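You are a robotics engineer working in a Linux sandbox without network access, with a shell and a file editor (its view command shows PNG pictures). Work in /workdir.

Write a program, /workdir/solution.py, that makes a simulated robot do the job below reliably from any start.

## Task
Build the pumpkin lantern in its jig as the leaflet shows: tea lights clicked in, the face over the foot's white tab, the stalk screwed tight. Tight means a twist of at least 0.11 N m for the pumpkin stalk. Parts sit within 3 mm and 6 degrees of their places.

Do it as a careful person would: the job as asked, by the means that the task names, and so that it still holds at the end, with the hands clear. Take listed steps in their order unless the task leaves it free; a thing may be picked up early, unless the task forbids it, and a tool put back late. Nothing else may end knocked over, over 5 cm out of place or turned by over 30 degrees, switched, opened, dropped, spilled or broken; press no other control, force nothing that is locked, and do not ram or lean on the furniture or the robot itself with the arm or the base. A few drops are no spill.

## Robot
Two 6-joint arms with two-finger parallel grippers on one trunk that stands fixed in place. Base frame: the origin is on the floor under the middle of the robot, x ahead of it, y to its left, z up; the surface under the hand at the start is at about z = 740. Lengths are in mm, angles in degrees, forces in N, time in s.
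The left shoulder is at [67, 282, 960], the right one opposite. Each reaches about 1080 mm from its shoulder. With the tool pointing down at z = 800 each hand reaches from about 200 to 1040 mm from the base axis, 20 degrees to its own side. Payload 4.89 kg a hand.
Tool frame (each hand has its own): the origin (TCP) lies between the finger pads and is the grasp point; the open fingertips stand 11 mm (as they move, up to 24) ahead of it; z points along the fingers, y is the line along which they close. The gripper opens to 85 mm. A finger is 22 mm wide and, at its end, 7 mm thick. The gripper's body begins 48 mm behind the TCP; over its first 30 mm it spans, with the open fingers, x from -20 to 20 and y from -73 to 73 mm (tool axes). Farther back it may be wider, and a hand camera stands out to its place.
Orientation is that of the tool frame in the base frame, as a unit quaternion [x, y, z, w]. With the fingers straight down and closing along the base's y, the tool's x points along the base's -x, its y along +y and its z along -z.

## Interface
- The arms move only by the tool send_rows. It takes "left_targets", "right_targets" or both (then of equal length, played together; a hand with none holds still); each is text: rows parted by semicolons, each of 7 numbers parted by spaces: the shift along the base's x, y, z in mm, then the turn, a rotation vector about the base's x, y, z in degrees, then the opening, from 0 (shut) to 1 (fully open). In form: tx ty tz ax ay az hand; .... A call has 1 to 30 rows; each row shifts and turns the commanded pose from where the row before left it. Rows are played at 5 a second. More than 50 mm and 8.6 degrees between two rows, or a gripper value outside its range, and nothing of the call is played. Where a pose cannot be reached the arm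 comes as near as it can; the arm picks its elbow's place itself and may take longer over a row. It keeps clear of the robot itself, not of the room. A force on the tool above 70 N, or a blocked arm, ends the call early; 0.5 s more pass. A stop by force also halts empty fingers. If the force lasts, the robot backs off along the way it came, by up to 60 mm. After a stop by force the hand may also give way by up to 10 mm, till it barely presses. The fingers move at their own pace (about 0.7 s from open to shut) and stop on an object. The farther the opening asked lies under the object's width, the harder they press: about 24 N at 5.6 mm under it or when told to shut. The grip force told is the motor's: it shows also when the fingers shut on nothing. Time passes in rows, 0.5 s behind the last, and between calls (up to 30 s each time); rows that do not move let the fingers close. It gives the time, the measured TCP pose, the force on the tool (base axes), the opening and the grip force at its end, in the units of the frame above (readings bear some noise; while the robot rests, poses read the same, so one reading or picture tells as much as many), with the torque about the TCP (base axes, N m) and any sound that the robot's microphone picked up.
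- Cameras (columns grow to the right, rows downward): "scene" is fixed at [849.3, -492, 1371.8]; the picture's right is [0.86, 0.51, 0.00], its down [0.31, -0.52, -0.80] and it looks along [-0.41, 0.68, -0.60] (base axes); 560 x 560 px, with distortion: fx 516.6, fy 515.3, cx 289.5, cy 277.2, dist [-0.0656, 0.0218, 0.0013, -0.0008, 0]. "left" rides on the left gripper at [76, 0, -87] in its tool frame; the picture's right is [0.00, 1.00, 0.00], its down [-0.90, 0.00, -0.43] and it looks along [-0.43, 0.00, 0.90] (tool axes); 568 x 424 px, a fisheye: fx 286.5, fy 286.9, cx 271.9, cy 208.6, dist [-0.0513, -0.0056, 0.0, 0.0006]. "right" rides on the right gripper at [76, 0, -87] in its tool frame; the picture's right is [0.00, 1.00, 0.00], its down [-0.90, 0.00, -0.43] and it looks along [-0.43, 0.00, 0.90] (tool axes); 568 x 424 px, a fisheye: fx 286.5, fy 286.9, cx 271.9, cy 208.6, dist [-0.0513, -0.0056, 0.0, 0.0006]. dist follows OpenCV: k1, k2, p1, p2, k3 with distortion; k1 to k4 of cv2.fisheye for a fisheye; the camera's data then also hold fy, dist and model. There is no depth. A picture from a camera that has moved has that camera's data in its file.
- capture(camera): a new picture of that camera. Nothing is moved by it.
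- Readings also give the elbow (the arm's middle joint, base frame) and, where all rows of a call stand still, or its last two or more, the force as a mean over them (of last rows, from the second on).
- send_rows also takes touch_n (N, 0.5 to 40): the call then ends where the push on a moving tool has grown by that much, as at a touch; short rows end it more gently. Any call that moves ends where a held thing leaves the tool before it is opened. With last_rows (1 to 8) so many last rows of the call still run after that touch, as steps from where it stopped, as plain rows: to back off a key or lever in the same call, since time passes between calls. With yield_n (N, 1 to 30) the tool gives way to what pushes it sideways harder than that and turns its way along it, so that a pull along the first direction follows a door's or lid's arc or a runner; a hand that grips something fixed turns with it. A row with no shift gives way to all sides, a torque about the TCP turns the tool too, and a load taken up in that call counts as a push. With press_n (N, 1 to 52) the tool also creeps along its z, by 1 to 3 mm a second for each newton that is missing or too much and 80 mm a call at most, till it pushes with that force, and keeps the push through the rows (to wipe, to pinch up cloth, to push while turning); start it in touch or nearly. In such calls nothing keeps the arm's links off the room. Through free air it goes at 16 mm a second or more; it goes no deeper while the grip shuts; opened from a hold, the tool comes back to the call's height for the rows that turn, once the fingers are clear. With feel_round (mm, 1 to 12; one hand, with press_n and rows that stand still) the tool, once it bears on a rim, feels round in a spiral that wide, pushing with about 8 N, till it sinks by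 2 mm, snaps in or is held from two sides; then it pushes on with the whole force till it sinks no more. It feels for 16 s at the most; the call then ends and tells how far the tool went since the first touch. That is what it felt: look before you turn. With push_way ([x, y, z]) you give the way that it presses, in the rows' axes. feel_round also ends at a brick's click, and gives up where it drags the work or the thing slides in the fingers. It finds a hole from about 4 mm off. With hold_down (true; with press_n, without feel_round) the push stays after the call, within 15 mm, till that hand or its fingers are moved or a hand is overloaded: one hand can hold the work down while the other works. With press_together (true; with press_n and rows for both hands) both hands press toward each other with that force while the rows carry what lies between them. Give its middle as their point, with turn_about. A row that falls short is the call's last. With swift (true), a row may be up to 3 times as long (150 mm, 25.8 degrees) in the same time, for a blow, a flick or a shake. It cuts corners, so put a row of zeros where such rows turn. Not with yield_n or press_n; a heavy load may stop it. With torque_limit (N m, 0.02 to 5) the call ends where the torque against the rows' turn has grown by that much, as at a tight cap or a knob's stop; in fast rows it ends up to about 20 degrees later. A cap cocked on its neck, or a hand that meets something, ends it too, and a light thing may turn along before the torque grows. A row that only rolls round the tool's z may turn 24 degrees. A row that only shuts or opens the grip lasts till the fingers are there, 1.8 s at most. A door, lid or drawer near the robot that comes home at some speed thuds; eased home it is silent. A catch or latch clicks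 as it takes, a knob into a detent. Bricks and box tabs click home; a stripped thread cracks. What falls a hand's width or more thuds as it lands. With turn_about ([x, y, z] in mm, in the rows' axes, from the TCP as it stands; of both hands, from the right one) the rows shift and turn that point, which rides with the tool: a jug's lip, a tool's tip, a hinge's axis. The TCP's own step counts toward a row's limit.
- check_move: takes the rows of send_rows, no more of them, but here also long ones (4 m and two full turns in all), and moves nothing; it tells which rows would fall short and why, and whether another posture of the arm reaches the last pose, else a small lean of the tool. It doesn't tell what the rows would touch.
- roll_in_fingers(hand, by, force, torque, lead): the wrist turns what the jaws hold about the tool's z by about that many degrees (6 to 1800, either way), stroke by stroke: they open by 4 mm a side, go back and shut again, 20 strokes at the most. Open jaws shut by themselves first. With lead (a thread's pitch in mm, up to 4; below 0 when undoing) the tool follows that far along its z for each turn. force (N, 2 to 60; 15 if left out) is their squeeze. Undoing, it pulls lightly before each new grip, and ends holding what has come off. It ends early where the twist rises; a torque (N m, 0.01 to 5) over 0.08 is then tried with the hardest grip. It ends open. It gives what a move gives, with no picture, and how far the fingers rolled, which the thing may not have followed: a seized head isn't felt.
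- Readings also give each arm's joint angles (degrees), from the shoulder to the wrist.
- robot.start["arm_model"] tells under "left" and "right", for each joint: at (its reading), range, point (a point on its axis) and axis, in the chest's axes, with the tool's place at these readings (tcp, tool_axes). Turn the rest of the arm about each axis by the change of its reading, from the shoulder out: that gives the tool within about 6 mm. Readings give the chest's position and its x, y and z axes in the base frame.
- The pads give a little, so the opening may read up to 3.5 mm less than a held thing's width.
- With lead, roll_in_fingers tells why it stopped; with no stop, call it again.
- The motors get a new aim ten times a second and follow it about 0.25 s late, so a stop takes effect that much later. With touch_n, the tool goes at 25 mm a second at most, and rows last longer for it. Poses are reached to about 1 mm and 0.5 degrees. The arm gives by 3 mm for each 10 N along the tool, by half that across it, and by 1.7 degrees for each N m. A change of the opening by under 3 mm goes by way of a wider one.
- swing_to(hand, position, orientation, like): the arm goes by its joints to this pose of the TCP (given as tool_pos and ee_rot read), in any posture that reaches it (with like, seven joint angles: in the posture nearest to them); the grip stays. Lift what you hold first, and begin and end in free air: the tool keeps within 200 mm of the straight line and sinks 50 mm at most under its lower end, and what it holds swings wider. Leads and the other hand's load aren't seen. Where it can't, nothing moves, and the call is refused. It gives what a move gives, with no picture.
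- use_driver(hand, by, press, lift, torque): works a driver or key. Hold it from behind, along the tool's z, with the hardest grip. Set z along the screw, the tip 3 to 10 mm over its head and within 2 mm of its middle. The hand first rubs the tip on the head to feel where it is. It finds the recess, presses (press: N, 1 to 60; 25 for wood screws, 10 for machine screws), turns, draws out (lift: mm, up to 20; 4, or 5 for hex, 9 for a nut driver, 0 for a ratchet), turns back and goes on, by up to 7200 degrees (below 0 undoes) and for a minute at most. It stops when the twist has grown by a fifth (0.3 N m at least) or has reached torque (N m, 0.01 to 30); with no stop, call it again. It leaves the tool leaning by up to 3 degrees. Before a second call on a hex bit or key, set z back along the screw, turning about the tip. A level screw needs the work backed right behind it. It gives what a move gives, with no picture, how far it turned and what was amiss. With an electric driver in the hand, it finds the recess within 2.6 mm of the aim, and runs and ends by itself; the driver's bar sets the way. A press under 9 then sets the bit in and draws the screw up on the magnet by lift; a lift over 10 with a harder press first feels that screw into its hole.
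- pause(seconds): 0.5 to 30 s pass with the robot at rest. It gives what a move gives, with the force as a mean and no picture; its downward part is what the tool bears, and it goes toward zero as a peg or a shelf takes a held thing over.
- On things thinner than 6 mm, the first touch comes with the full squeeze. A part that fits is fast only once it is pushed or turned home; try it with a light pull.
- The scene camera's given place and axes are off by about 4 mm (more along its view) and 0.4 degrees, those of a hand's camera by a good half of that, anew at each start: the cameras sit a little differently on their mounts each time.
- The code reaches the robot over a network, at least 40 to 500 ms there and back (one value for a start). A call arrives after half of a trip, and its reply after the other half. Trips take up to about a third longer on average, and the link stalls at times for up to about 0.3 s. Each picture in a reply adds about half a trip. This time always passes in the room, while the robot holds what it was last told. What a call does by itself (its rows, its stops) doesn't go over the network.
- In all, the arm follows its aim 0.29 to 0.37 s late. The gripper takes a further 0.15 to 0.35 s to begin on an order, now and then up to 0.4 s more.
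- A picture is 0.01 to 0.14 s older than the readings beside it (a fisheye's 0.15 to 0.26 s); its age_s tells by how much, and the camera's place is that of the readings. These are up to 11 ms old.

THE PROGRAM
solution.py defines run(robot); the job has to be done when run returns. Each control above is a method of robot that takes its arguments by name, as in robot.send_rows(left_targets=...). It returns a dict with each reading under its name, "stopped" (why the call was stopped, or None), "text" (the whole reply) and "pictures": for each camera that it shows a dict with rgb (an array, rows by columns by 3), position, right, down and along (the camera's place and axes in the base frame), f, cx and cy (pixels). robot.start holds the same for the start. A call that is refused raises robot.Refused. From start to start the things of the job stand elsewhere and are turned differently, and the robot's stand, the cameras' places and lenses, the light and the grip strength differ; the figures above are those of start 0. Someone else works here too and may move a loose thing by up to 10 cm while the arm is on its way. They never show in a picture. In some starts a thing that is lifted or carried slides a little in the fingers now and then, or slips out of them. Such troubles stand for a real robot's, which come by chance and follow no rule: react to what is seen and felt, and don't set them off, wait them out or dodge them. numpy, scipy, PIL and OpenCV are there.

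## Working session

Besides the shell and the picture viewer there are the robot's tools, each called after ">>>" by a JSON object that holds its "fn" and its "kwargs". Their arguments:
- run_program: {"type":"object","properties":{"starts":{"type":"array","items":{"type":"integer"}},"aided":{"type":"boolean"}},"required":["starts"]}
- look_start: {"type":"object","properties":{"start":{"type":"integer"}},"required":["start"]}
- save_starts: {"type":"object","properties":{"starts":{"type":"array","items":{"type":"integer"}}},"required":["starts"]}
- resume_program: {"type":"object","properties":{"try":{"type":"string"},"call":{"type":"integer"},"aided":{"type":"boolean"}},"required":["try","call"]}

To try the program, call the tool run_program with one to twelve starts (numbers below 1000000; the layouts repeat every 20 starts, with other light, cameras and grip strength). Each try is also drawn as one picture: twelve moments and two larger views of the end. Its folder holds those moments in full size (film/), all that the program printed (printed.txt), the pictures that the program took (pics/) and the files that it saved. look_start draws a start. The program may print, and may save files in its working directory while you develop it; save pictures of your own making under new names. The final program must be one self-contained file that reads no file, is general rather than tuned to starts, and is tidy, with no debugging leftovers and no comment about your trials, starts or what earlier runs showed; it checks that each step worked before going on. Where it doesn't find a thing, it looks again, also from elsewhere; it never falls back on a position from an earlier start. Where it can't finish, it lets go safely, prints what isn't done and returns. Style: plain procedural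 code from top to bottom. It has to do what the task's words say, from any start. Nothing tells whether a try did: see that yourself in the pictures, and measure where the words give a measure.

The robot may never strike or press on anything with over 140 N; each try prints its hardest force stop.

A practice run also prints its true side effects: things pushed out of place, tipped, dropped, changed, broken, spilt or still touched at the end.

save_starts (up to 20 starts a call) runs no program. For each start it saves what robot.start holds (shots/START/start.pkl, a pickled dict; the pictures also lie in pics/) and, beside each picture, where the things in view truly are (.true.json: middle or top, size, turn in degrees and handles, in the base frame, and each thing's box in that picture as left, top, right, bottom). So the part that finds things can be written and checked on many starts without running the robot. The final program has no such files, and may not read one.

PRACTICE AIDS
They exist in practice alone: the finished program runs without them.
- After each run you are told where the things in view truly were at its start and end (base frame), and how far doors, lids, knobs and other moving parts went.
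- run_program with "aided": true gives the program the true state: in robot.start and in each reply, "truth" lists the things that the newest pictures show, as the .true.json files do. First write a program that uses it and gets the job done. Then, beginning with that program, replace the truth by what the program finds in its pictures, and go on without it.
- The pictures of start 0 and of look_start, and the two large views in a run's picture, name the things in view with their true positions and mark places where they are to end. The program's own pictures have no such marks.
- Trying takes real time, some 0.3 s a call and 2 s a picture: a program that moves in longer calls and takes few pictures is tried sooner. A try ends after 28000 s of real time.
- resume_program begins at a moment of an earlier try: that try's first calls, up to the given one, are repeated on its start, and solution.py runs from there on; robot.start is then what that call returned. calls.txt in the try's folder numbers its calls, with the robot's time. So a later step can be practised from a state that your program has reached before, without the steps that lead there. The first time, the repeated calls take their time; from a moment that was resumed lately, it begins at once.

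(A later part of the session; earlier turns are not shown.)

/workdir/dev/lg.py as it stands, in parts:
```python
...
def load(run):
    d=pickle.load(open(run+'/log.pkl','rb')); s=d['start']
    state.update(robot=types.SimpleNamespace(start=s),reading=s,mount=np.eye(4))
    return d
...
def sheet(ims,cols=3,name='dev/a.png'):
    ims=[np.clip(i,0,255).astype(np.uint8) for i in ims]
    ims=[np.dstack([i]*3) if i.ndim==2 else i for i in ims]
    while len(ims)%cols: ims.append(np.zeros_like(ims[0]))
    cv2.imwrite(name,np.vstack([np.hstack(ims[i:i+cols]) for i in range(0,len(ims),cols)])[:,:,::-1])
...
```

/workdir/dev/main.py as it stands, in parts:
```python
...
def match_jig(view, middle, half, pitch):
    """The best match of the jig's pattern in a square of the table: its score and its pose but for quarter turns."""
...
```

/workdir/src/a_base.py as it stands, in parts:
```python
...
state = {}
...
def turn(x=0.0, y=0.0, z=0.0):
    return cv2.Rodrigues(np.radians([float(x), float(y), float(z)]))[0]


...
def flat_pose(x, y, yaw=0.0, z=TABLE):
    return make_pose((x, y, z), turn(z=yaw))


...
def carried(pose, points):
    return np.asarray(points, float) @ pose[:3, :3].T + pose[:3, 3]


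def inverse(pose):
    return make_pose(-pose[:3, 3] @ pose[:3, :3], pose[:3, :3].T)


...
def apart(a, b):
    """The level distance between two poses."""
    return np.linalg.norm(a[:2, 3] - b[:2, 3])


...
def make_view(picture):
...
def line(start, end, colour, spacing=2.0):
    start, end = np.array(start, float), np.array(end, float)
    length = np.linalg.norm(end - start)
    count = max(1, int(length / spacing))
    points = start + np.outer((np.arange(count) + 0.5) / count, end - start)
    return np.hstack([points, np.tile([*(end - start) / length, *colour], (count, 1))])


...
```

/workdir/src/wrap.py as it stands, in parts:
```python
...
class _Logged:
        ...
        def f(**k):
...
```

>>> {"fn": "save_starts", "kwargs": {"starts": [100,101,102,103,104,105,106,107,108,109,110,111,112,113,114,115,116,117,118,119]}}

```text
shots/100: start.pkl, pics/000_scene.true.json, pics/000_right.true.json, pics/000_left.true.json
shots/101: start.pkl, pics/000_scene.true.json, pics/000_right.true.json, pics/000_left.true.json
shots/102: start.pkl, pics/000_scene.true.json, pics/000_right.true.json, pics/000_left.true.json
shots/103: start.pkl, pics/000_scene.true.json, pics/000_right.true.json, pics/000_left.true.json
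shots/104: start.pkl, pics/000_scene.true.json, pics/000_right.true.json, pics/000_left.true.json
shots/105: start.pkl, pics/000_scene.true.json, pics/000_right.true.json, pics/000_left.true.json
shots/106: start.pkl, pics/000_scene.true.json, pics/000_right.true.json, pics/000_left.true.json
shots/107: start.pkl, pics/000_scene.true.json, pics/000_right.true.json, pics/000_left.true.json
shots/108: start.pkl, pics/000_scene.true.json, pics/000_right.true.json, pics/000_left.true.json
shots/109: start.pkl, pics/000_scene.true.json, pics/000_right.true.json, pics/000_left.true.json
shots/110: start.pkl, pics/000_scene.true.json, pics/000_right.true.json, pics/000_left.true.json
shots/111: start.pkl, pics/000_scene.true.json, pics/000_right.true.json, pics/000_left.true.json
shots/112: start.pkl, pics/000_scene.true.json, pics/000_right.true.json, pics/000_left.true.json
shots/113: start.pkl, pics/000_scene.true.json, pics/000_right.true.json, pics/000_left.true.json
shots/114: start.pkl, pics/000_scene.true.json, pics/000_right.true.json, pics/000_left.true.json
shots/115: start.pkl, pics/000_scene.true.json, pics/000_right.true.json, pics/000_left.true.json
shots/116: start.pkl, pics/000_scene.true.json, pics/000_right.true.json, pics/000_left.true.json
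shots/117: start.pkl, pics/000_scene.true.json, pics/000_right.true.json, pics/000_left.true.json
shots/118: start.pkl, pics/000_scene.true.json, pics/000_right.true.json, pics/000_left.true.json
shots/119: start.pkl, pics/000_scene.true.json, pics/000_right.true.json, pics/000_left.true.json
```

>>> {"fn": "save_starts", "kwargs": {"starts": [120,121,122,123,124,125,126,127,128,129,130,131,132,133,134,135,136,137,138,139]}}

```text
shots/120: start.pkl, pics/000_scene.true.json, pics/000_right.true.json, pics/000_left.true.json
shots/121: start.pkl, pics/000_scene.true.json, pics/000_right.true.json, pics/000_left.true.json
shots/122: start.pkl, pics/000_scene.true.json, pics/000_right.true.json, pics/000_left.true.json
shots/123: start.pkl, pics/000_scene.true.json, pics/000_right.true.json, pics/000_left.true.json
shots/124: start.pkl, pics/000_scene.true.json, pics/000_right.true.json, pics/000_left.true.json
shots/125: start.pkl, pics/000_scene.true.json, pics/000_right.true.json, pics/000_left.true.json
shots/126: start.pkl, pics/000_scene.true.json, pics/000_right.true.json, pics/000_left.true.json
shots/127: start.pkl, pics/000_scene.true.json, pics/000_right.true.json, pics/000_left.true.json
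shots/128: start.pkl, pics/000_scene.true.json, pics/000_right.true.json, pics/000_left.true.json
shots/129: start.pkl, pics/000_scene.true.json, pics/000_right.true.json, pics/000_left.true.json
shots/130: start.pkl, pics/000_scene.true.json, pics/000_right.true.json, pics/000_left.true.json
shots/131: start.pkl, pics/000_scene.true.json, pics/000_right.true.json, pics/000_left.true.json
shots/132: start.pkl, pics/000_scene.true.json, pics/000_right.true.json, pics/000_left.true.json
shots/133: start.pkl, pics/000_scene.true.json, pics/000_right.true.json, pics/000_left.true.json
shots/134: start.pkl, pics/000_scene.true.json, pics/000_right.true.json, pics/000_left.true.json
shots/135: start.pkl, pics/000_scene.true.json, pics/000_right.true.json, pics/000_left.true.json
shots/136: start.pkl, pics/000_scene.true.json, pics/000_right.true.json, pics/000_left.true.json
shots/137: start.pkl, pics/000_scene.true.json, pics/000_right.true.json, pics/000_left.true.json
shots/138: start.pkl, pics/000_scene.true.json, pics/000_right.true.json, pics/000_left.true.json
shots/139: start.pkl, pics/000_scene.true.json, pics/000_right.true.json, pics/000_left.true.json
```

>>> {"fn": "save_starts", "kwargs": {"starts": [140,141,142,143,144,145,146,147,148,149,150,151,152,153,154,155,156,157,158,159]}}

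```text
shots/140: start.pkl, pics/000_scene.true.json, pics/000_right.true.json, pics/000_left.true.json
shots/141: start.pkl, pics/000_scene.true.json, pics/000_right.true.json, pics/000_left.true.json
shots/142: start.pkl, pics/000_scene.true.json, pics/000_right.true.json, pics/000_left.true.json
shots/143: start.pkl, pics/000_scene.true.json, pics/000_right.true.json, pics/000_left.true.json
shots/144: start.pkl, pics/000_scene.true.json, pics/000_right.true.json, pics/000_left.true.json
shots/145: start.pkl, pics/000_scene.true.json, pics/000_right.true.json, pics/000_left.true.json
shots/146: start.pkl, pics/000_scene.true.json, pics/000_right.true.json, pics/000_left.true.json
shots/147: start.pkl, pics/000_scene.true.json, pics/000_right.true.json, pics/000_left.true.json
shots/148: start.pkl, pics/000_scene.true.json, pics/000_right.true.json, pics/000_left.true.json
shots/149: start.pkl, pics/000_scene.true.json, pics/000_right.true.json, pics/000_left.true.json
shots/150: start.pkl, pics/000_scene.true.json, pics/000_right.true.json, pics/000_left.true.json
shots/151: start.pkl, pics/000_scene.true.json, pics/000_right.true.json, pics/000_left.true.json
shots/152: start.pkl, pics/000_scene.true.json, pics/000_right.true.json, pics/000_left.true.json
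shots/153: start.pkl, pics/000_scene.true.json, pics/000_right.true.json, pics/000_left.true.json
shots/154: start.pkl, pics/000_scene.true.json, pics/000_right.true.json, pics/000_left.true.json
shots/155: start.pkl, pics/000_scene.true.json, pics/000_right.true.json, pics/000_left.true.json
shots/156: start.pkl, pics/000_scene.true.json, pics/000_right.true.json, pics/000_left.true.json
shots/157: start.pkl, pics/000_scene.true.json, pics/000_right.true.json, pics/000_left.true.json
shots/158: start.pkl, pics/000_scene.true.json, pics/000_right.true.json, pics/000_left.true.json
shots/159: start.pkl, pics/000_scene.true.json, pics/000_right.true.json, pics/000_left.true.json
```

```bash
cd /workdir; cat > dev/t15.py <<'E'
from lg import *
import json,os
np.set_printoptions(precision=0,suppress=True,linewidth=220)
def tr(i): return [t for f in glob.glob(f'shots/{i}/**/*.true.json',recursive=True) for t in (lambda j: j if isinstance(j,list) else j.get('things',[]))(json.load(open(f)))]
im=np.full((800,1100,3),255,np.uint8); px=lambda p:(int(750+p[0]*.8),int(350-p[1]*.8)); bad=[]; sc=[]
for i in sorted(int(x) for x in os.listdir('shots') if x.isdigit()):
    s=pickle.load(open(f'shots/{i}/start.pkl','rb')); f=[t for t in tr(i%20) if t['name']=='lantern foot'][0]
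    J=flat_pose(*(np.array(f['centre'])+turn(z=f['yaw'])@[0,13,0])[:2],f['yaw'],0); I=inverse(J)
    P=carried(I,np.array(s['arm_model']['left']['point'])+s['chest position']); L=carried(I,s['left_tool_pos']); R=carried(I,s['right_tool_pos'])
    odd=L[1]>100 or L[0]<-330 or L[0]>-120 or not 980<L[2]<1110 or not 970<R[2]<1110 or R[1]>60 or abs(s['left_ee_rot'][1])<.99 or abs(s['right_ee_rot'][1])<.99
    if odd:
        print(i,'L',L,'R',R,s['left_ee_rot'],np.array(s['left_joint angles']))
    for a,b in zip(P[[0,3,4,5]],P[[3,4,5,6]]): cv2.line(im,px(a),px(b),(255,0,0) if odd else (200,200,200),1)
    cv2.circle(im,px(L),3,(255,0,0),-1); cv2.circle(im,px(R),3,(0,0,255),-1)
    state.update(robot=types.SimpleNamespace(start=s),reading=s,mount=np.eye(4))
    M=sorted([match_jig(make_view(s['pictures'][n]),(650,0),600,4) for n in ('scene','right','left')],key=lambda m:-m[0])
    sc.append(M[0][0])
    if M[0][0]<0.7 or apart(M[0][1],J)>30: print('jig',i,[(round(m[0],2),m[1] is not None and round(apart(m[1],J))) for m in M])
cv2.rectangle(im,px((-75,80)),px((75,-80)),(0,0,0)); cv2.circle(im,px((-330,135)),20,(0,0,0))
sheet([im],1); print(len(sc),np.percentile(sc,[0,5,50])*100)
E
OMP_NUM_THREADS=1 python3 dev/t15.py; grep -B12 -A3 thud runs/016_start29/moves.txt | cut -c1-170 | tail -22; sed -n '/^collar/,/^stalk/p' runs/016_start29/out.txt | cut -c1-100
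```

```text
3 L [-174.  -33. 1056.] R [ 296.   64. 1084.] [0.0, 1.0, 0.0, 0.0] [  3.  -5.   0. 108. 103.  90.   3.]
11 L [-174.   40.  999.] R [ 258.  202. 1026.] [0.0, 1.0, 0.0, 0.0] [  9.   3.   0. 108. 111.  90.   9.]
15 L [-114.  299. 1050.] R [ 221. -163.  985.] [0.0, 1.0, 0.0, 0.0] [-1. 25.  0. 73. 98. 90. -1.]
19 L [-242.    7. 1022.] R [ 207.  119. 1007.] [0.0, 1.0, 0.0, 0.0] [  1.  -6.   0. 114. 108.  90.   1.]
103 L [-226.   42. 1037.] R [ 262.   72. 1092.] [0.0, 1.0, 0.0, 0.0] [ -3.   4.   0. 102. 106.  90.  -3.]
119 L [-203.   27.  995.] R [ 338.  170. 1004.] [0.0, 1.0, 0.0, 0.0] [  6.   0.   0. 112. 112.  90.   6.]
125 L [ -72.   33. 1035.] R [ 284. -219. 1004.] [0.0, 1.0, 0.0, 0.001] [ 10.  13.   0.  91. 104.  90.  10.]
139 L [-252.   86.  996.] R [ 286.  180. 1067.] [0.0, 1.0, 0.0, 0.0] [ -0.   6.   0. 106. 112.  90.  -0.]
143 L [-208.  102. 1089.] R [ 303.  129. 1051.] [0.0, 1.0, 0.0, 0.0] [-1. 11.  0. 86. 97. 90. -1.]
145 L [-35. 101. 988.] R [ 345. -278. 1037.] [0.0, 1.0, 0.0, 0.0] [  7.  23.   0.  85. 108.  90.   7.]
147 L [-113.  262. 1062.] R [ 104. -218. 1034.] [0.0, 1.0, 0.0, 0.0] [ 1. 22.  0. 76. 98. 90.  1.]
149 L [-115.  -29. 1030.] R [ 184. -271.  998.] [0.0, 1.0, 0.0, 0.0] [  8.   7.   0.  99. 106.  90.   8.]
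151 L [-197.  109. 1052.] R [ 225.  140. 1050.] [0.0, 1.0, 0.0, 0.0] [  6.   8.   0.  94. 103.  90.   6.]
85 [81. 83. 90.]
    t 441.3 [858.6, -2.0, 818.5] F [0.1, 1.1, 0.3] T [0.0, 0.05, -0.01] w 39.6 0.1 q7 -29.1  
196 send_rows {'right_targets': (1, '0.000 0.000 0.000 0.000 0.000 0.000 0.459')} 
    t 442.5 [858.5, -2.0, 818.5] F [0.7, -0.1, 0.2] T [0.0, -0.01, 0.0] w 39.6 0.1 q7 -29.1  
198 send_rows {'right_targets': (2, '-1.018 0.338 -14.123 0.105 0.057 0.293 0.459')} 
    t 444.6 [857.1, -1.8, 804.3] F [-1.0, -0.6, -0.2] T [0.02, -0.03, -0.02] w 39.6 0.0 q7 -29.6  
199 send_rows {'right_targets': (10, '0.028 0.010 -3.994 -0.003 0.016 -0.025 0.459'), 'touch_n': 4} 
    t 447.6 [857.3, -1.6, 767.9] F [-0.8, -0.2, -0.3] T [0.02, 0.01, 0.0] w 39.6 0.1 q7 -29.2  
200 send_rows {'right_targets': (2, '0.118 -0.040 0.310 -0.421 -0.167 0.211 0.459')} 
    t 449.0 [857.3, -1.4, 768.0] F [0.0, 0.3, 0.4] T [-0.03, -0.02, -0.01] w 39.6 0.0 q7 -29.1  
201 send_rows {'right_targets': (2, '0.000 0.000 0.000 0.000 0.000 0.000 0.000')} 
    t 451.0 [857.3, -1.5, 768.2] F [0.1, 0.3, 1.1] T [0.0, -0.01, -0.01] w 22.1 39.9 q7 -29.6  
203 send_rows {'right_targets': (18, '0.000 0.000 29.467 0.000 0.000 0.000 0.000')} 
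    t 456.0 [701.1, -32.1, 848.2] F [-0.8, 0.6, 0.6] T [-0.01, -0.05, 0.0] w 0.0 32.4 q7 -24.3 stopped in row 18 (right hand): the held thing left the tool; the commanded
204 send_rows {'right_targets': (4, '0.000 0.000 0.000 0.000 0.000 0.000 0.000')} 
    t 457.8 [701.6, -32.8, 847.4] F [-0.3, -0.3, -0.4] T [-0.05, 0.0, -0.01] w 0.0 32.0 q7 -24.4  
205 send_rows {'right_targets': (2, '0.000 0.000 0.000 0.000 0.000 0.000 0.400')} 
collar t 421.8
   cand collar [857.4  -2.2] 0.87 0.95 0.76
   grasp collar cost 5.25 yaw 48 direct False
   hover [857.19  -1.98] 0.67
   gripped [-0.14  0.38  0.02] 0.5 w 22.1 [ 4.21  0.41 27.89]
collar t 461.9
   cand collar [731.1 -21.1] 0.89 0.99 0.9
The collar is not where it was; looking around.
   cand collar [731.1 -21.2] 0.88 0.99 1.0
   grasp collar cost 0.0 yaw 31 direct True
   hover [730.94 -21.39] 0.73
   gripped [-0.01  0.15 -0.  ] 0.51 w 21.9 [ 0.1   0.16 28.5 ]
   hold 1.2 -0.3 0.59 w 21.9
   lower [0. 0.] off [-0.35 -0.09  0.1 ] 
   home [-0.25  0.01  0.1 ] 
   foot [667.51 152.07 -44.55] 0.9
   sits collar [-0.12  0.52] 0.94 turned 0.2
stalk t 539.0
```

View /workdir/dev/a.png

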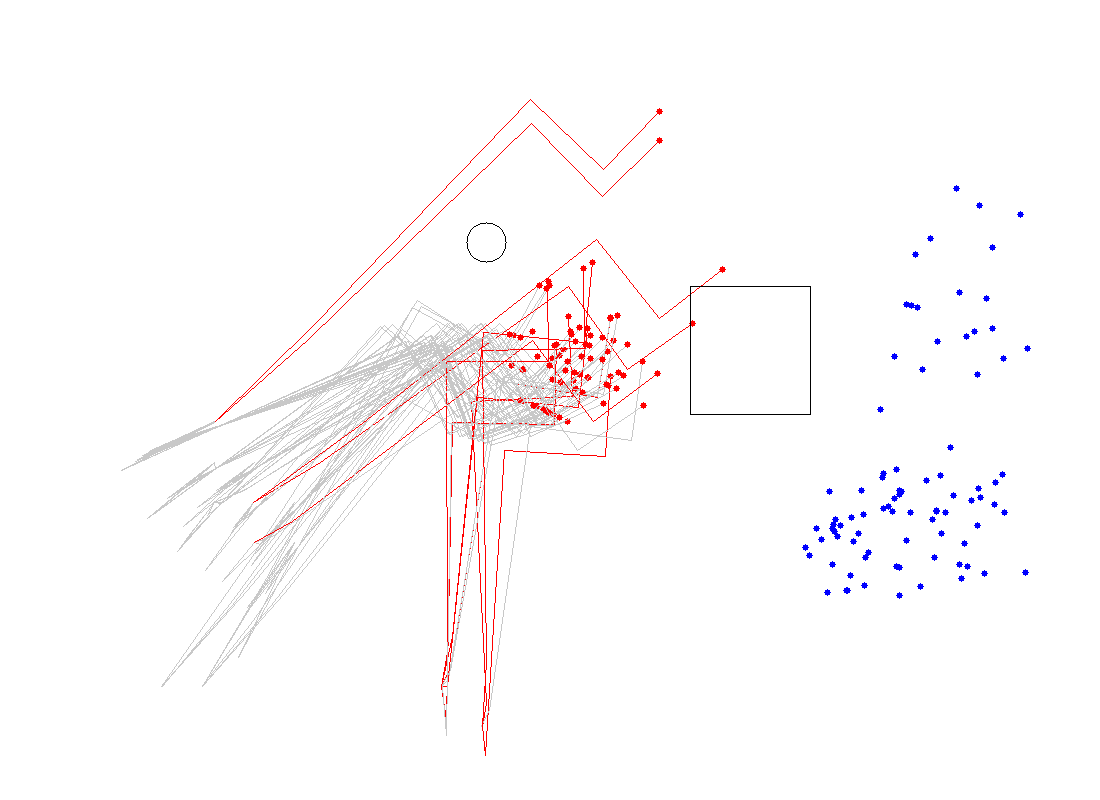

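```bash
cd /workdir; ls; ls runs | tail -30; cat build.sh; wc -l src/*.py; cat src/a_base.py
```

```text
build.sh
dev
pics
runs
shots
solution.py
src
start0
013_start2
013_start3
013_start4
013_start5
013_start6
013_start7
013_start8
013_start9
014_start10
014_start11
014_start12
014_start13
014_start14
014_start15
014_start16
014_start17
014_start18
014_start19
016_start20
016_start23
016_start25
016_start28
016_start29
016_start30
016_start31
016_start33
016_start35
016_start37
016_start38
016_start39
cd /workdir; cat src/a_base.py src/b_jig.py src/c_parts.py $(ls src/d_*.py src/e_*.py 2>/dev/null) $( [ -f src/e_steps.py ] || echo src/z_stageA.py) > dev/main.py; cat dev/main.py src/wrap.py > solution.py
  390 src/a_base.py
  139 src/b_jig.py
  181 src/c_parts.py
  188 src/d_handle.py
  240 src/e_steps.py
   39 src/wrap.py
    8 src/z_stageA.py
 1185 total
"""Builds the pumpkin lantern in its jig with the right arm and its hand camera.

Lengths are in mm and angles in degrees. A pose is a 4 x 4 matrix. A part's frame has its
origin in the middle of the part's underside. The frames of the jig and of the foot have
theirs on the table under the post, with the white tab toward -y.
"""
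import cv2
import numpy as np
from scipy import ndimage
from scipy.spatial.transform import Rotation

TABLE = 740.0
SURVEY_Z = 1050.0
TRAVEL_Z = 945.0
FULL_OPENING = 85.0
CAMERA_PLACE = np.array([76.0, 0.0, -87.0])
FINGERS_DOWN = np.diag([-1.0, 1.0, -1.0])
UP = np.array([0.0, 0.0, 1.0])

state = {}


# ---------------------------------------------------------------- poses

def turn(x=0.0, y=0.0, z=0.0):
    return cv2.Rodrigues(np.radians([float(x), float(y), float(z)]))[0]


def turn_vector(rotation):
    return Rotation.from_matrix(rotation).as_rotvec(degrees=True)


def make_pose(position=(0, 0, 0), rotation=np.eye(3)):
    pose = np.eye(4)
    pose[:3, :3], pose[:3, 3] = rotation, position
    return pose


def flat_pose(x, y, yaw=0.0, z=TABLE):
    return make_pose((x, y, z), turn(z=yaw))


def hand_pose(position, yaw, lean=0.0):
    """At yaw 0 the camera is on the hand's -x side; a positive lean raises the camera."""
    return make_pose(position, turn(z=yaw) @ turn(y=lean) @ FINGERS_DOWN)


def shifted(pose, shift):
    return make_pose(pose[:3, 3] + shift, pose[:3, :3])


def at_height(pose, z):
    return shifted(pose, (z - pose[2, 3]) * UP)


def carried(pose, points):
    return np.asarray(points, float) @ pose[:3, :3].T + pose[:3, 3]


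def inverse(pose):
    return make_pose(-pose[:3, 3] @ pose[:3, :3], pose[:3, :3].T)


def yaw_of(pose):
    return np.degrees(np.arctan2(-pose[0, 1], pose[1, 1]))


def bearing(vector):
    return np.degrees(np.arctan2(vector[1], vector[0]))


def heading(angle):
    angle = np.radians(angle)
    return np.stack([np.cos(angle), np.sin(angle), 0 * angle], -1)


def wrapped(angle, period=360.0):
    return (angle + period / 2) % period - period / 2


def apart(a, b):
    """The level distance between two poses."""
    return np.linalg.norm(a[:2, 3] - b[:2, 3])


# ---------------------------------------------------------------- the arm

def tool(hand="right"):
    reading = state["reading"]
    return make_pose(reading[hand + "_tool_pos"], Rotation.from_quat(reading[hand + "_ee_rot"]).as_matrix())


def grip_width():
    return state["reading"]["right_gripper_width"]


def fingertip(width):
    """How far the fingertips stand ahead of the TCP at this opening."""
    return np.sqrt(57.0 ** 2 - (width / 2 - 6) ** 2) - 32.7


def shoulder(hand="right"):
    start = state["robot"].start
    return np.add(start["arm_model"][hand]["point"][0], start["chest position"])


def arm_posture(pose):
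    """The right arm's base angle, wrist roll and stretch from shoulder to wrist for a tool pose."""
    wrist = pose[:3, 3] - 242 * pose[:3, 2] - shoulder()
    base = bearing(wrist) - np.degrees(np.arcsin(min(1.0, 134 / np.hypot(*wrist[:2]))))
    side = heading(base + 90)
    link = np.cross(side, pose[:3, 2])
    link /= np.linalg.norm(link)
    across = np.cross(pose[:3, 2], link)
    roll = np.degrees(np.arctan2(np.cross(across, pose[:3, 1]) @ pose[:3, 2], across @ pose[:3, 1]))
    first_wrist = wrist + 100 * link - 134 * side
    return base, roll, np.linalg.norm(first_wrist), first_wrist @ heading(base)


def reachable(pose):
    _, roll, stretch, ahead = arm_posture(pose)
    return abs(roll) < 168 and 160 < stretch < 795 and ahead > 110


def play(rows, hand="right", **options):
    """Sends rows of shift and turn with the present opening. Returns why they stopped, or None."""
    opening = state["opening"] / FULL_OPENING if hand == "right" else 1.0
    for first in range(0, len(rows), 30):
        text = "; ".join(" ".join(f"{value:.3f}" for value in (*row, opening)) for row in rows[first:first + 30])
        state["reading"] = state["robot"].send_rows(**{hand + "_targets": text}, **options)
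        state["heard"] += str(state["reading"].get("heard", ""))
        if state["reading"]["stopped"]:
            break
    state["aim"] = tool()[:3, 3]
    return state["reading"]["stopped"]


def rows_between(start, goal, spin=0.0, step=40.0):
    """Rows along the straight line between two poses, turning by spin about the upright."""
    shift = goal[:3, 3] - start[:3, 3]
    rest = turn_vector(turn(z=-spin) @ goal[:3, :3] @ start[:3, :3].T)
    count = max(1, int(np.ceil(max(np.linalg.norm(shift) / step, np.hypot(abs(spin) + abs(rest[2]), np.hypot(*rest[:2])) / 8))))
    turns = [turn(z=spin * share) @ turn(*rest * share) for share in np.linspace(0, 1, count + 1)]
    return [[*shift / count, *turn_vector(after @ before.T)] for before, after in zip(turns, turns[1:])]


def move(*goals, step=40.0, **options):
    """Moves the right hand through the poses, turning the way round that the wrist allows."""
    start = tool()
    start[:3, 3] += 0.35 * (state["aim"] - start[:3, 3])
    rows = []
    for goal in goals:
        before, after = arm_posture(start), arm_posture(goal)
        spin = (after[0] - after[1]) - (before[0] - before[1])
        spin += wrapped(yaw_of(goal) - yaw_of(start) - spin)
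        rows += rows_between(start, goal, spin, step)
        start = goal
    stopped = play(rows + [[0.0] * 6], **options)
    if not stopped:
        state["aim"] = goals[-1][:3, 3]
    return stopped


def settle(goal, within=0.3):
    """Moves to the pose and corrects what the arm is off by."""
    for _ in range(5):
        if move(goal):
            return False
        if apart(tool(), goal) < within and abs(tool()[2, 3] - goal[2, 3]) < 1:
            break
    return True


def above(pose, z=TRAVEL_Z):
    return at_height(pose, max(z, pose[2, 3]))


def rise():
    if tool()[2, 3] < TRAVEL_Z - 5 and move(above(tool())):
        raise RuntimeError("the hand could not draw back")


def travel(goal):
    """Goes up and across till the hand is at the pose, or over it if that is low."""
    if move(above(tool()), above(goal)):
        raise RuntimeError("the arm was stopped on its way")


def set_opening(width):
    state["opening"] = width
    play([[0.0] * 6] * 2)


def park_left_arm(jig):
    """Draws the left hand back along its arm and lifts it out of the right arm's way.

    A hand that is behind the jig is in nobody's way, and may be among furniture, so it stays.
    """
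    start = tool("left")
    if (inverse(jig) @ start)[1, 3] > 150:
        return
    joints = np.array(state["robot"].start["arm_model"]["left"]["point"])
    outward = heading(bearing(joints[6] - joints[5]))
    back = shifted(start, outward * (260 - (start[:3, 3] - shoulder("left")) @ outward))
    back = at_height(back, max(start[2, 3], 1120.0))
    rows = rows_between(start, back, step=20) + rows_between(back, at_height(back, 1400.0), step=20)
    if play(rows + [[0.0] * 6], hand="left", touch_n=10):
        print("The left arm stopped short of its parking place.")


# ---------------------------------------------------------------- pictures

def make_view(picture):
    view = dict(picture, rgb=picture["rgb"].astype(np.float32))
    view["pose"] = make_pose(picture["position"], np.transpose([picture["right"], picture["down"], picture["along"]]))
    rows, columns = np.indices(view["rgb"].shape[:2])
    view["valid"] = np.ones(rows.shape, np.uint8)
    if view["model"] == "fisheye":
        view["valid"][np.hypot(columns - view["cx"], rows - view["cy"]) > 285] = 0
    view["valid"][[0, -1]] = view["valid"][:, [0, -1]] = 0
    return view


def hide(view, corners):
    """Masks out what a convex body with these corners covers."""
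    cv2.fillConvexPoly(view["valid"], cv2.convexHull(np.round(project(view, corners)).astype(np.int32)), 0)


def hand_view(picture, hand="right"):
    """A hand camera's picture with the calibrated camera pose and the fingers masked out."""
    view = make_view(picture)
    view["tool"] = tool(hand)
    view["pose"][:3, 3] = carried(view["tool"], CAMERA_PLACE)
    view["mounted"] = view["pose"]
    view["pose"] = view["mounted"] @ state["mount"]
    width = state["reading"][hand + "_gripper_width"]
    half, tip = width / 2, fingertip(width)
    pad = [(half - 0.5, tip + 0.5), (half + 8, tip + 0.5), (half + 15, tip - 14), (half + 15, tip - 42), (half - 0.5, tip - 42)]
    link = [(half + 8, tip - 28), (half + 24, tip - 36), (half + 28, tip - 44), (70, -62), (5, -60), (half - 2, tip - 42)]
    for block, depth in ((pad, 12), (link, 14)):
        for side in (-1, 1):
            hide(view, carried(view["tool"], [(x, side * y, z) for y, z in block for x in (-depth, depth)]))
    view["valid"][368:] = 0
    return view


def look():
    return hand_view(state["robot"].capture(camera="right")["pictures"]["right"])


def look_from(position, yaw):
    """Takes a picture with the camera as near to that position as the arm gets at about that yaw."""
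    if state["opening"] != FULL_OPENING:
        rise()
        state["opening"] = FULL_OPENING
    base = shoulder()
    for inward in range(0, 400, 20):
        for change in (0, 20, -20, 45, -45):
            for sign in (1, -1):
                pose = hand_pose(position + sign * inward * heading(bearing(base - position)), yaw + change, 12.0)
                pose = shifted(pose, -pose[:3, :3] @ CAMERA_PLACE)
                pose[2, 3] = position[2]
                if reachable(pose):
                    travel(pose)
                    play([[0.0] * 6])
                    return look()
    raise RuntimeError("no viewpoint is within reach")


def lens(view, points):
    """The pixels of points that are given in the camera's axes."""
    x, y, z = points[..., 0], points[..., 1], points[..., 2]
    k = view["dist"]
    if view["model"] == "fisheye":
        radius = np.maximum(np.hypot(x, y), 1e-9)
        angle = np.arctan2(radius, z)
        scale = angle * np.polyval([k[3], k[2], k[1], k[0], 1], angle ** 2) / radius
        u, v = x * scale, y * scale
    else:
        x, y = np.clip(x / np.maximum(z, 1), -2, 2), np.clip(y / np.maximum(z, 1), -2, 2)
        square = x * x + y * y
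        scale = np.polyval([k[4], k[1], k[0], 1], square)
        u = x * scale + 2 * k[2] * x * y + k[3] * (square + 2 * x * x)
        v = y * scale + 2 * k[3] * x * y + k[2] * (square + 2 * y * y)
    return np.stack([view["f"] * u + view["cx"], view["fy"] * v + view["cy"]], -1)


def project(view, points):
    return lens(view, carried(inverse(view["pose"]), points))


def sample(image, pixels):
    """The image's values at a two-dimensional array of pixels; zero outside it."""
    return cv2.remap(image, pixels.astype(np.float32), None, cv2.INTER_LINEAR)


def grid(xs, ys, z=0.0):
    x, y = np.meshgrid(xs, ys)
    return np.stack([x, y, np.full(x.shape, z)], -1)


# ---------------------------------------------------------------- fitting outlines to pictures
# An outline has one row a point: its place, its tangent (anticlockwise round the thing, as the
# camera sees it) and the colour that grows outward across the edge, or zeros for any change.

RED, BLUE = np.eye(3)[[0, 2]]
WHITE = np.ones(3) / np.sqrt(3)
ANY = np.zeros(3)


def line(start, end, colour, spacing=2.0):
    start, end = np.array(start, float), np.array(end, float)
    length = np.linalg.norm(end - start)
    count = max(1, int(length / spacing))
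    points = start + np.outer((np.arange(count) + 0.5) / count, end - start)
    return np.hstack([points, np.tile([*(end - start) / length, *colour], (count, 1))])


def arc(radius, z, colour, middle=0.0, span=180.0, centre=(0, 0), spacing=2.0):
    count = max(3, int(np.radians(2 * span) * radius / spacing))
    angles = middle + span * ((2 * np.arange(count) + 1) / count - 1)
    return np.hstack([radius * heading(angles) + [*centre, z], heading(angles + 90), np.tile(colour, (count, 1))])


def flanks(radius, low, high, colour, eye):
    """The two sides of an upright cylinder as seen from the eye."""
    spread = np.degrees(np.arccos(min(1.0, radius / np.hypot(*eye[:2]))))
    right, left = radius * heading(bearing(eye) + spread), radius * heading(bearing(eye) - spread)
    sides = np.vstack([line(right + low * UP, right + high * UP, colour), line(left + high * UP, left + low * UP, colour)])
    return sides if np.hypot(*eye[:2]) > radius + 0.15 * eye[2] else sides[:0]


def turned_outline(outline, yaw):
    return np.hstack([outline[:, :3] @ turn(z=yaw).T, outline[:, 3:6] @ turn(z=yaw).T, outline[:, 6:]])


def find_edges(view, to_camera, outline, reach):
    """Searches across the outline for edges; gives the pixels, normals, offsets and which were seen."""
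    pixels = lens(view, carried(to_camera, outline[:, :3]))
    along = lens(view, carried(to_camera, outline[:, :3] + 0.1 * outline[:, 3:6])) - pixels
    along /= np.linalg.norm(along, axis=1, keepdims=True) + 1e-9
    normals = along[:, ::-1] * [-1, 1]
    steps = np.arange(-reach - 2, reach + 2.1, 0.5)
    across = pixels[:, None] + steps[None, :, None] * normals[:, None]
    strips = sum(sample(view["rgb"], across + side * along[:, None]) for side in (-1, 0, 1)) / 3
    slopes = 2 * ndimage.gaussian_filter1d(strips, 1.5, axis=1, order=1)
    strength = np.where(outline[:, 6:].any(1)[:, None], np.einsum("nsc,nc->ns", slopes, outline[:, 6:]),
                        np.linalg.norm(slopes, axis=2))
    peaks = (strength >= np.roll(strength, 1, 1)) & (strength >= np.roll(strength, -1, 1)) & (abs(steps) <= reach)
    best = np.argmax(np.where(peaks, strength, 0) / (1 + (steps / reach) ** 2), axis=1).clip(1, len(steps) - 2)
    index = np.arange(len(best))
    before, top, after = strength[index, best - 1], strength[index, best], strength[index, best + 1]
    offsets = steps[best] + 0.25 * (before - after) / np.minimum(before - 2 * top + after, -1e-6)
    in_view = sample(view["valid"], across)[:, abs(steps) <= 2].all(1)
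    return pixels, normals, np.where(peaks[index, best] & (top > 2.5), offsets, 1e3), in_view


def fit_outlines(sightings, start, spread, reaches=(5, 3, 2, 2)):
    """Fits numbers so that outlines lie on the pictures' edges.

    A sighting is a view, a function from the eye's place to an outline, and a function from the
    numbers to the outline's pose in the camera's axes. Gives the numbers and the share of the
    points in view that lie on an edge.
    """
    start = np.array(start, float)
    numbers, prior = start.copy(), np.diag(0.3 / np.array(spread, float)) ** 2
    for reach in reaches:
        offsets, slopes = [], []
        for view, outline_from, to_camera in sightings:
            pose = to_camera(numbers)
            outline = outline_from(inverse(pose)[:3, 3])
            pixels, normals, found, in_view = find_edges(view, pose, outline, reach)
            nudged = [lens(view, carried(to_camera(numbers + nudge), outline[:, :3])) for nudge in 0.01 * np.eye(len(start))]
            offsets.append(found[in_view])
            slopes.append(np.transpose([((other - pixels) * normals).sum(1) / 0.01 for other in nudged])[in_view])
        offsets, slopes = np.concatenate(offsets), np.vstack(slopes)
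        change = np.zeros(len(start))
        for scale in np.geomspace(reach, 0.2 * reach, 6):
            weighted = slopes.T / (1 + ((offsets - slopes @ change) / scale) ** 2) ** 2
            change = np.linalg.solve(weighted @ slopes + prior, weighted @ offsets + prior @ (start - numbers))
        numbers += change
    return numbers, np.sum(abs(offsets - slopes @ change) < 0.9) / max(len(offsets), 25)


def sighting(view, outline_from, pose_from):
    """A sighting of a thing whose pose in the base frame follows from the numbers."""
    to_camera = inverse(view["pose"])
    return view, outline_from, lambda numbers: to_camera @ pose_from(numbers)
```

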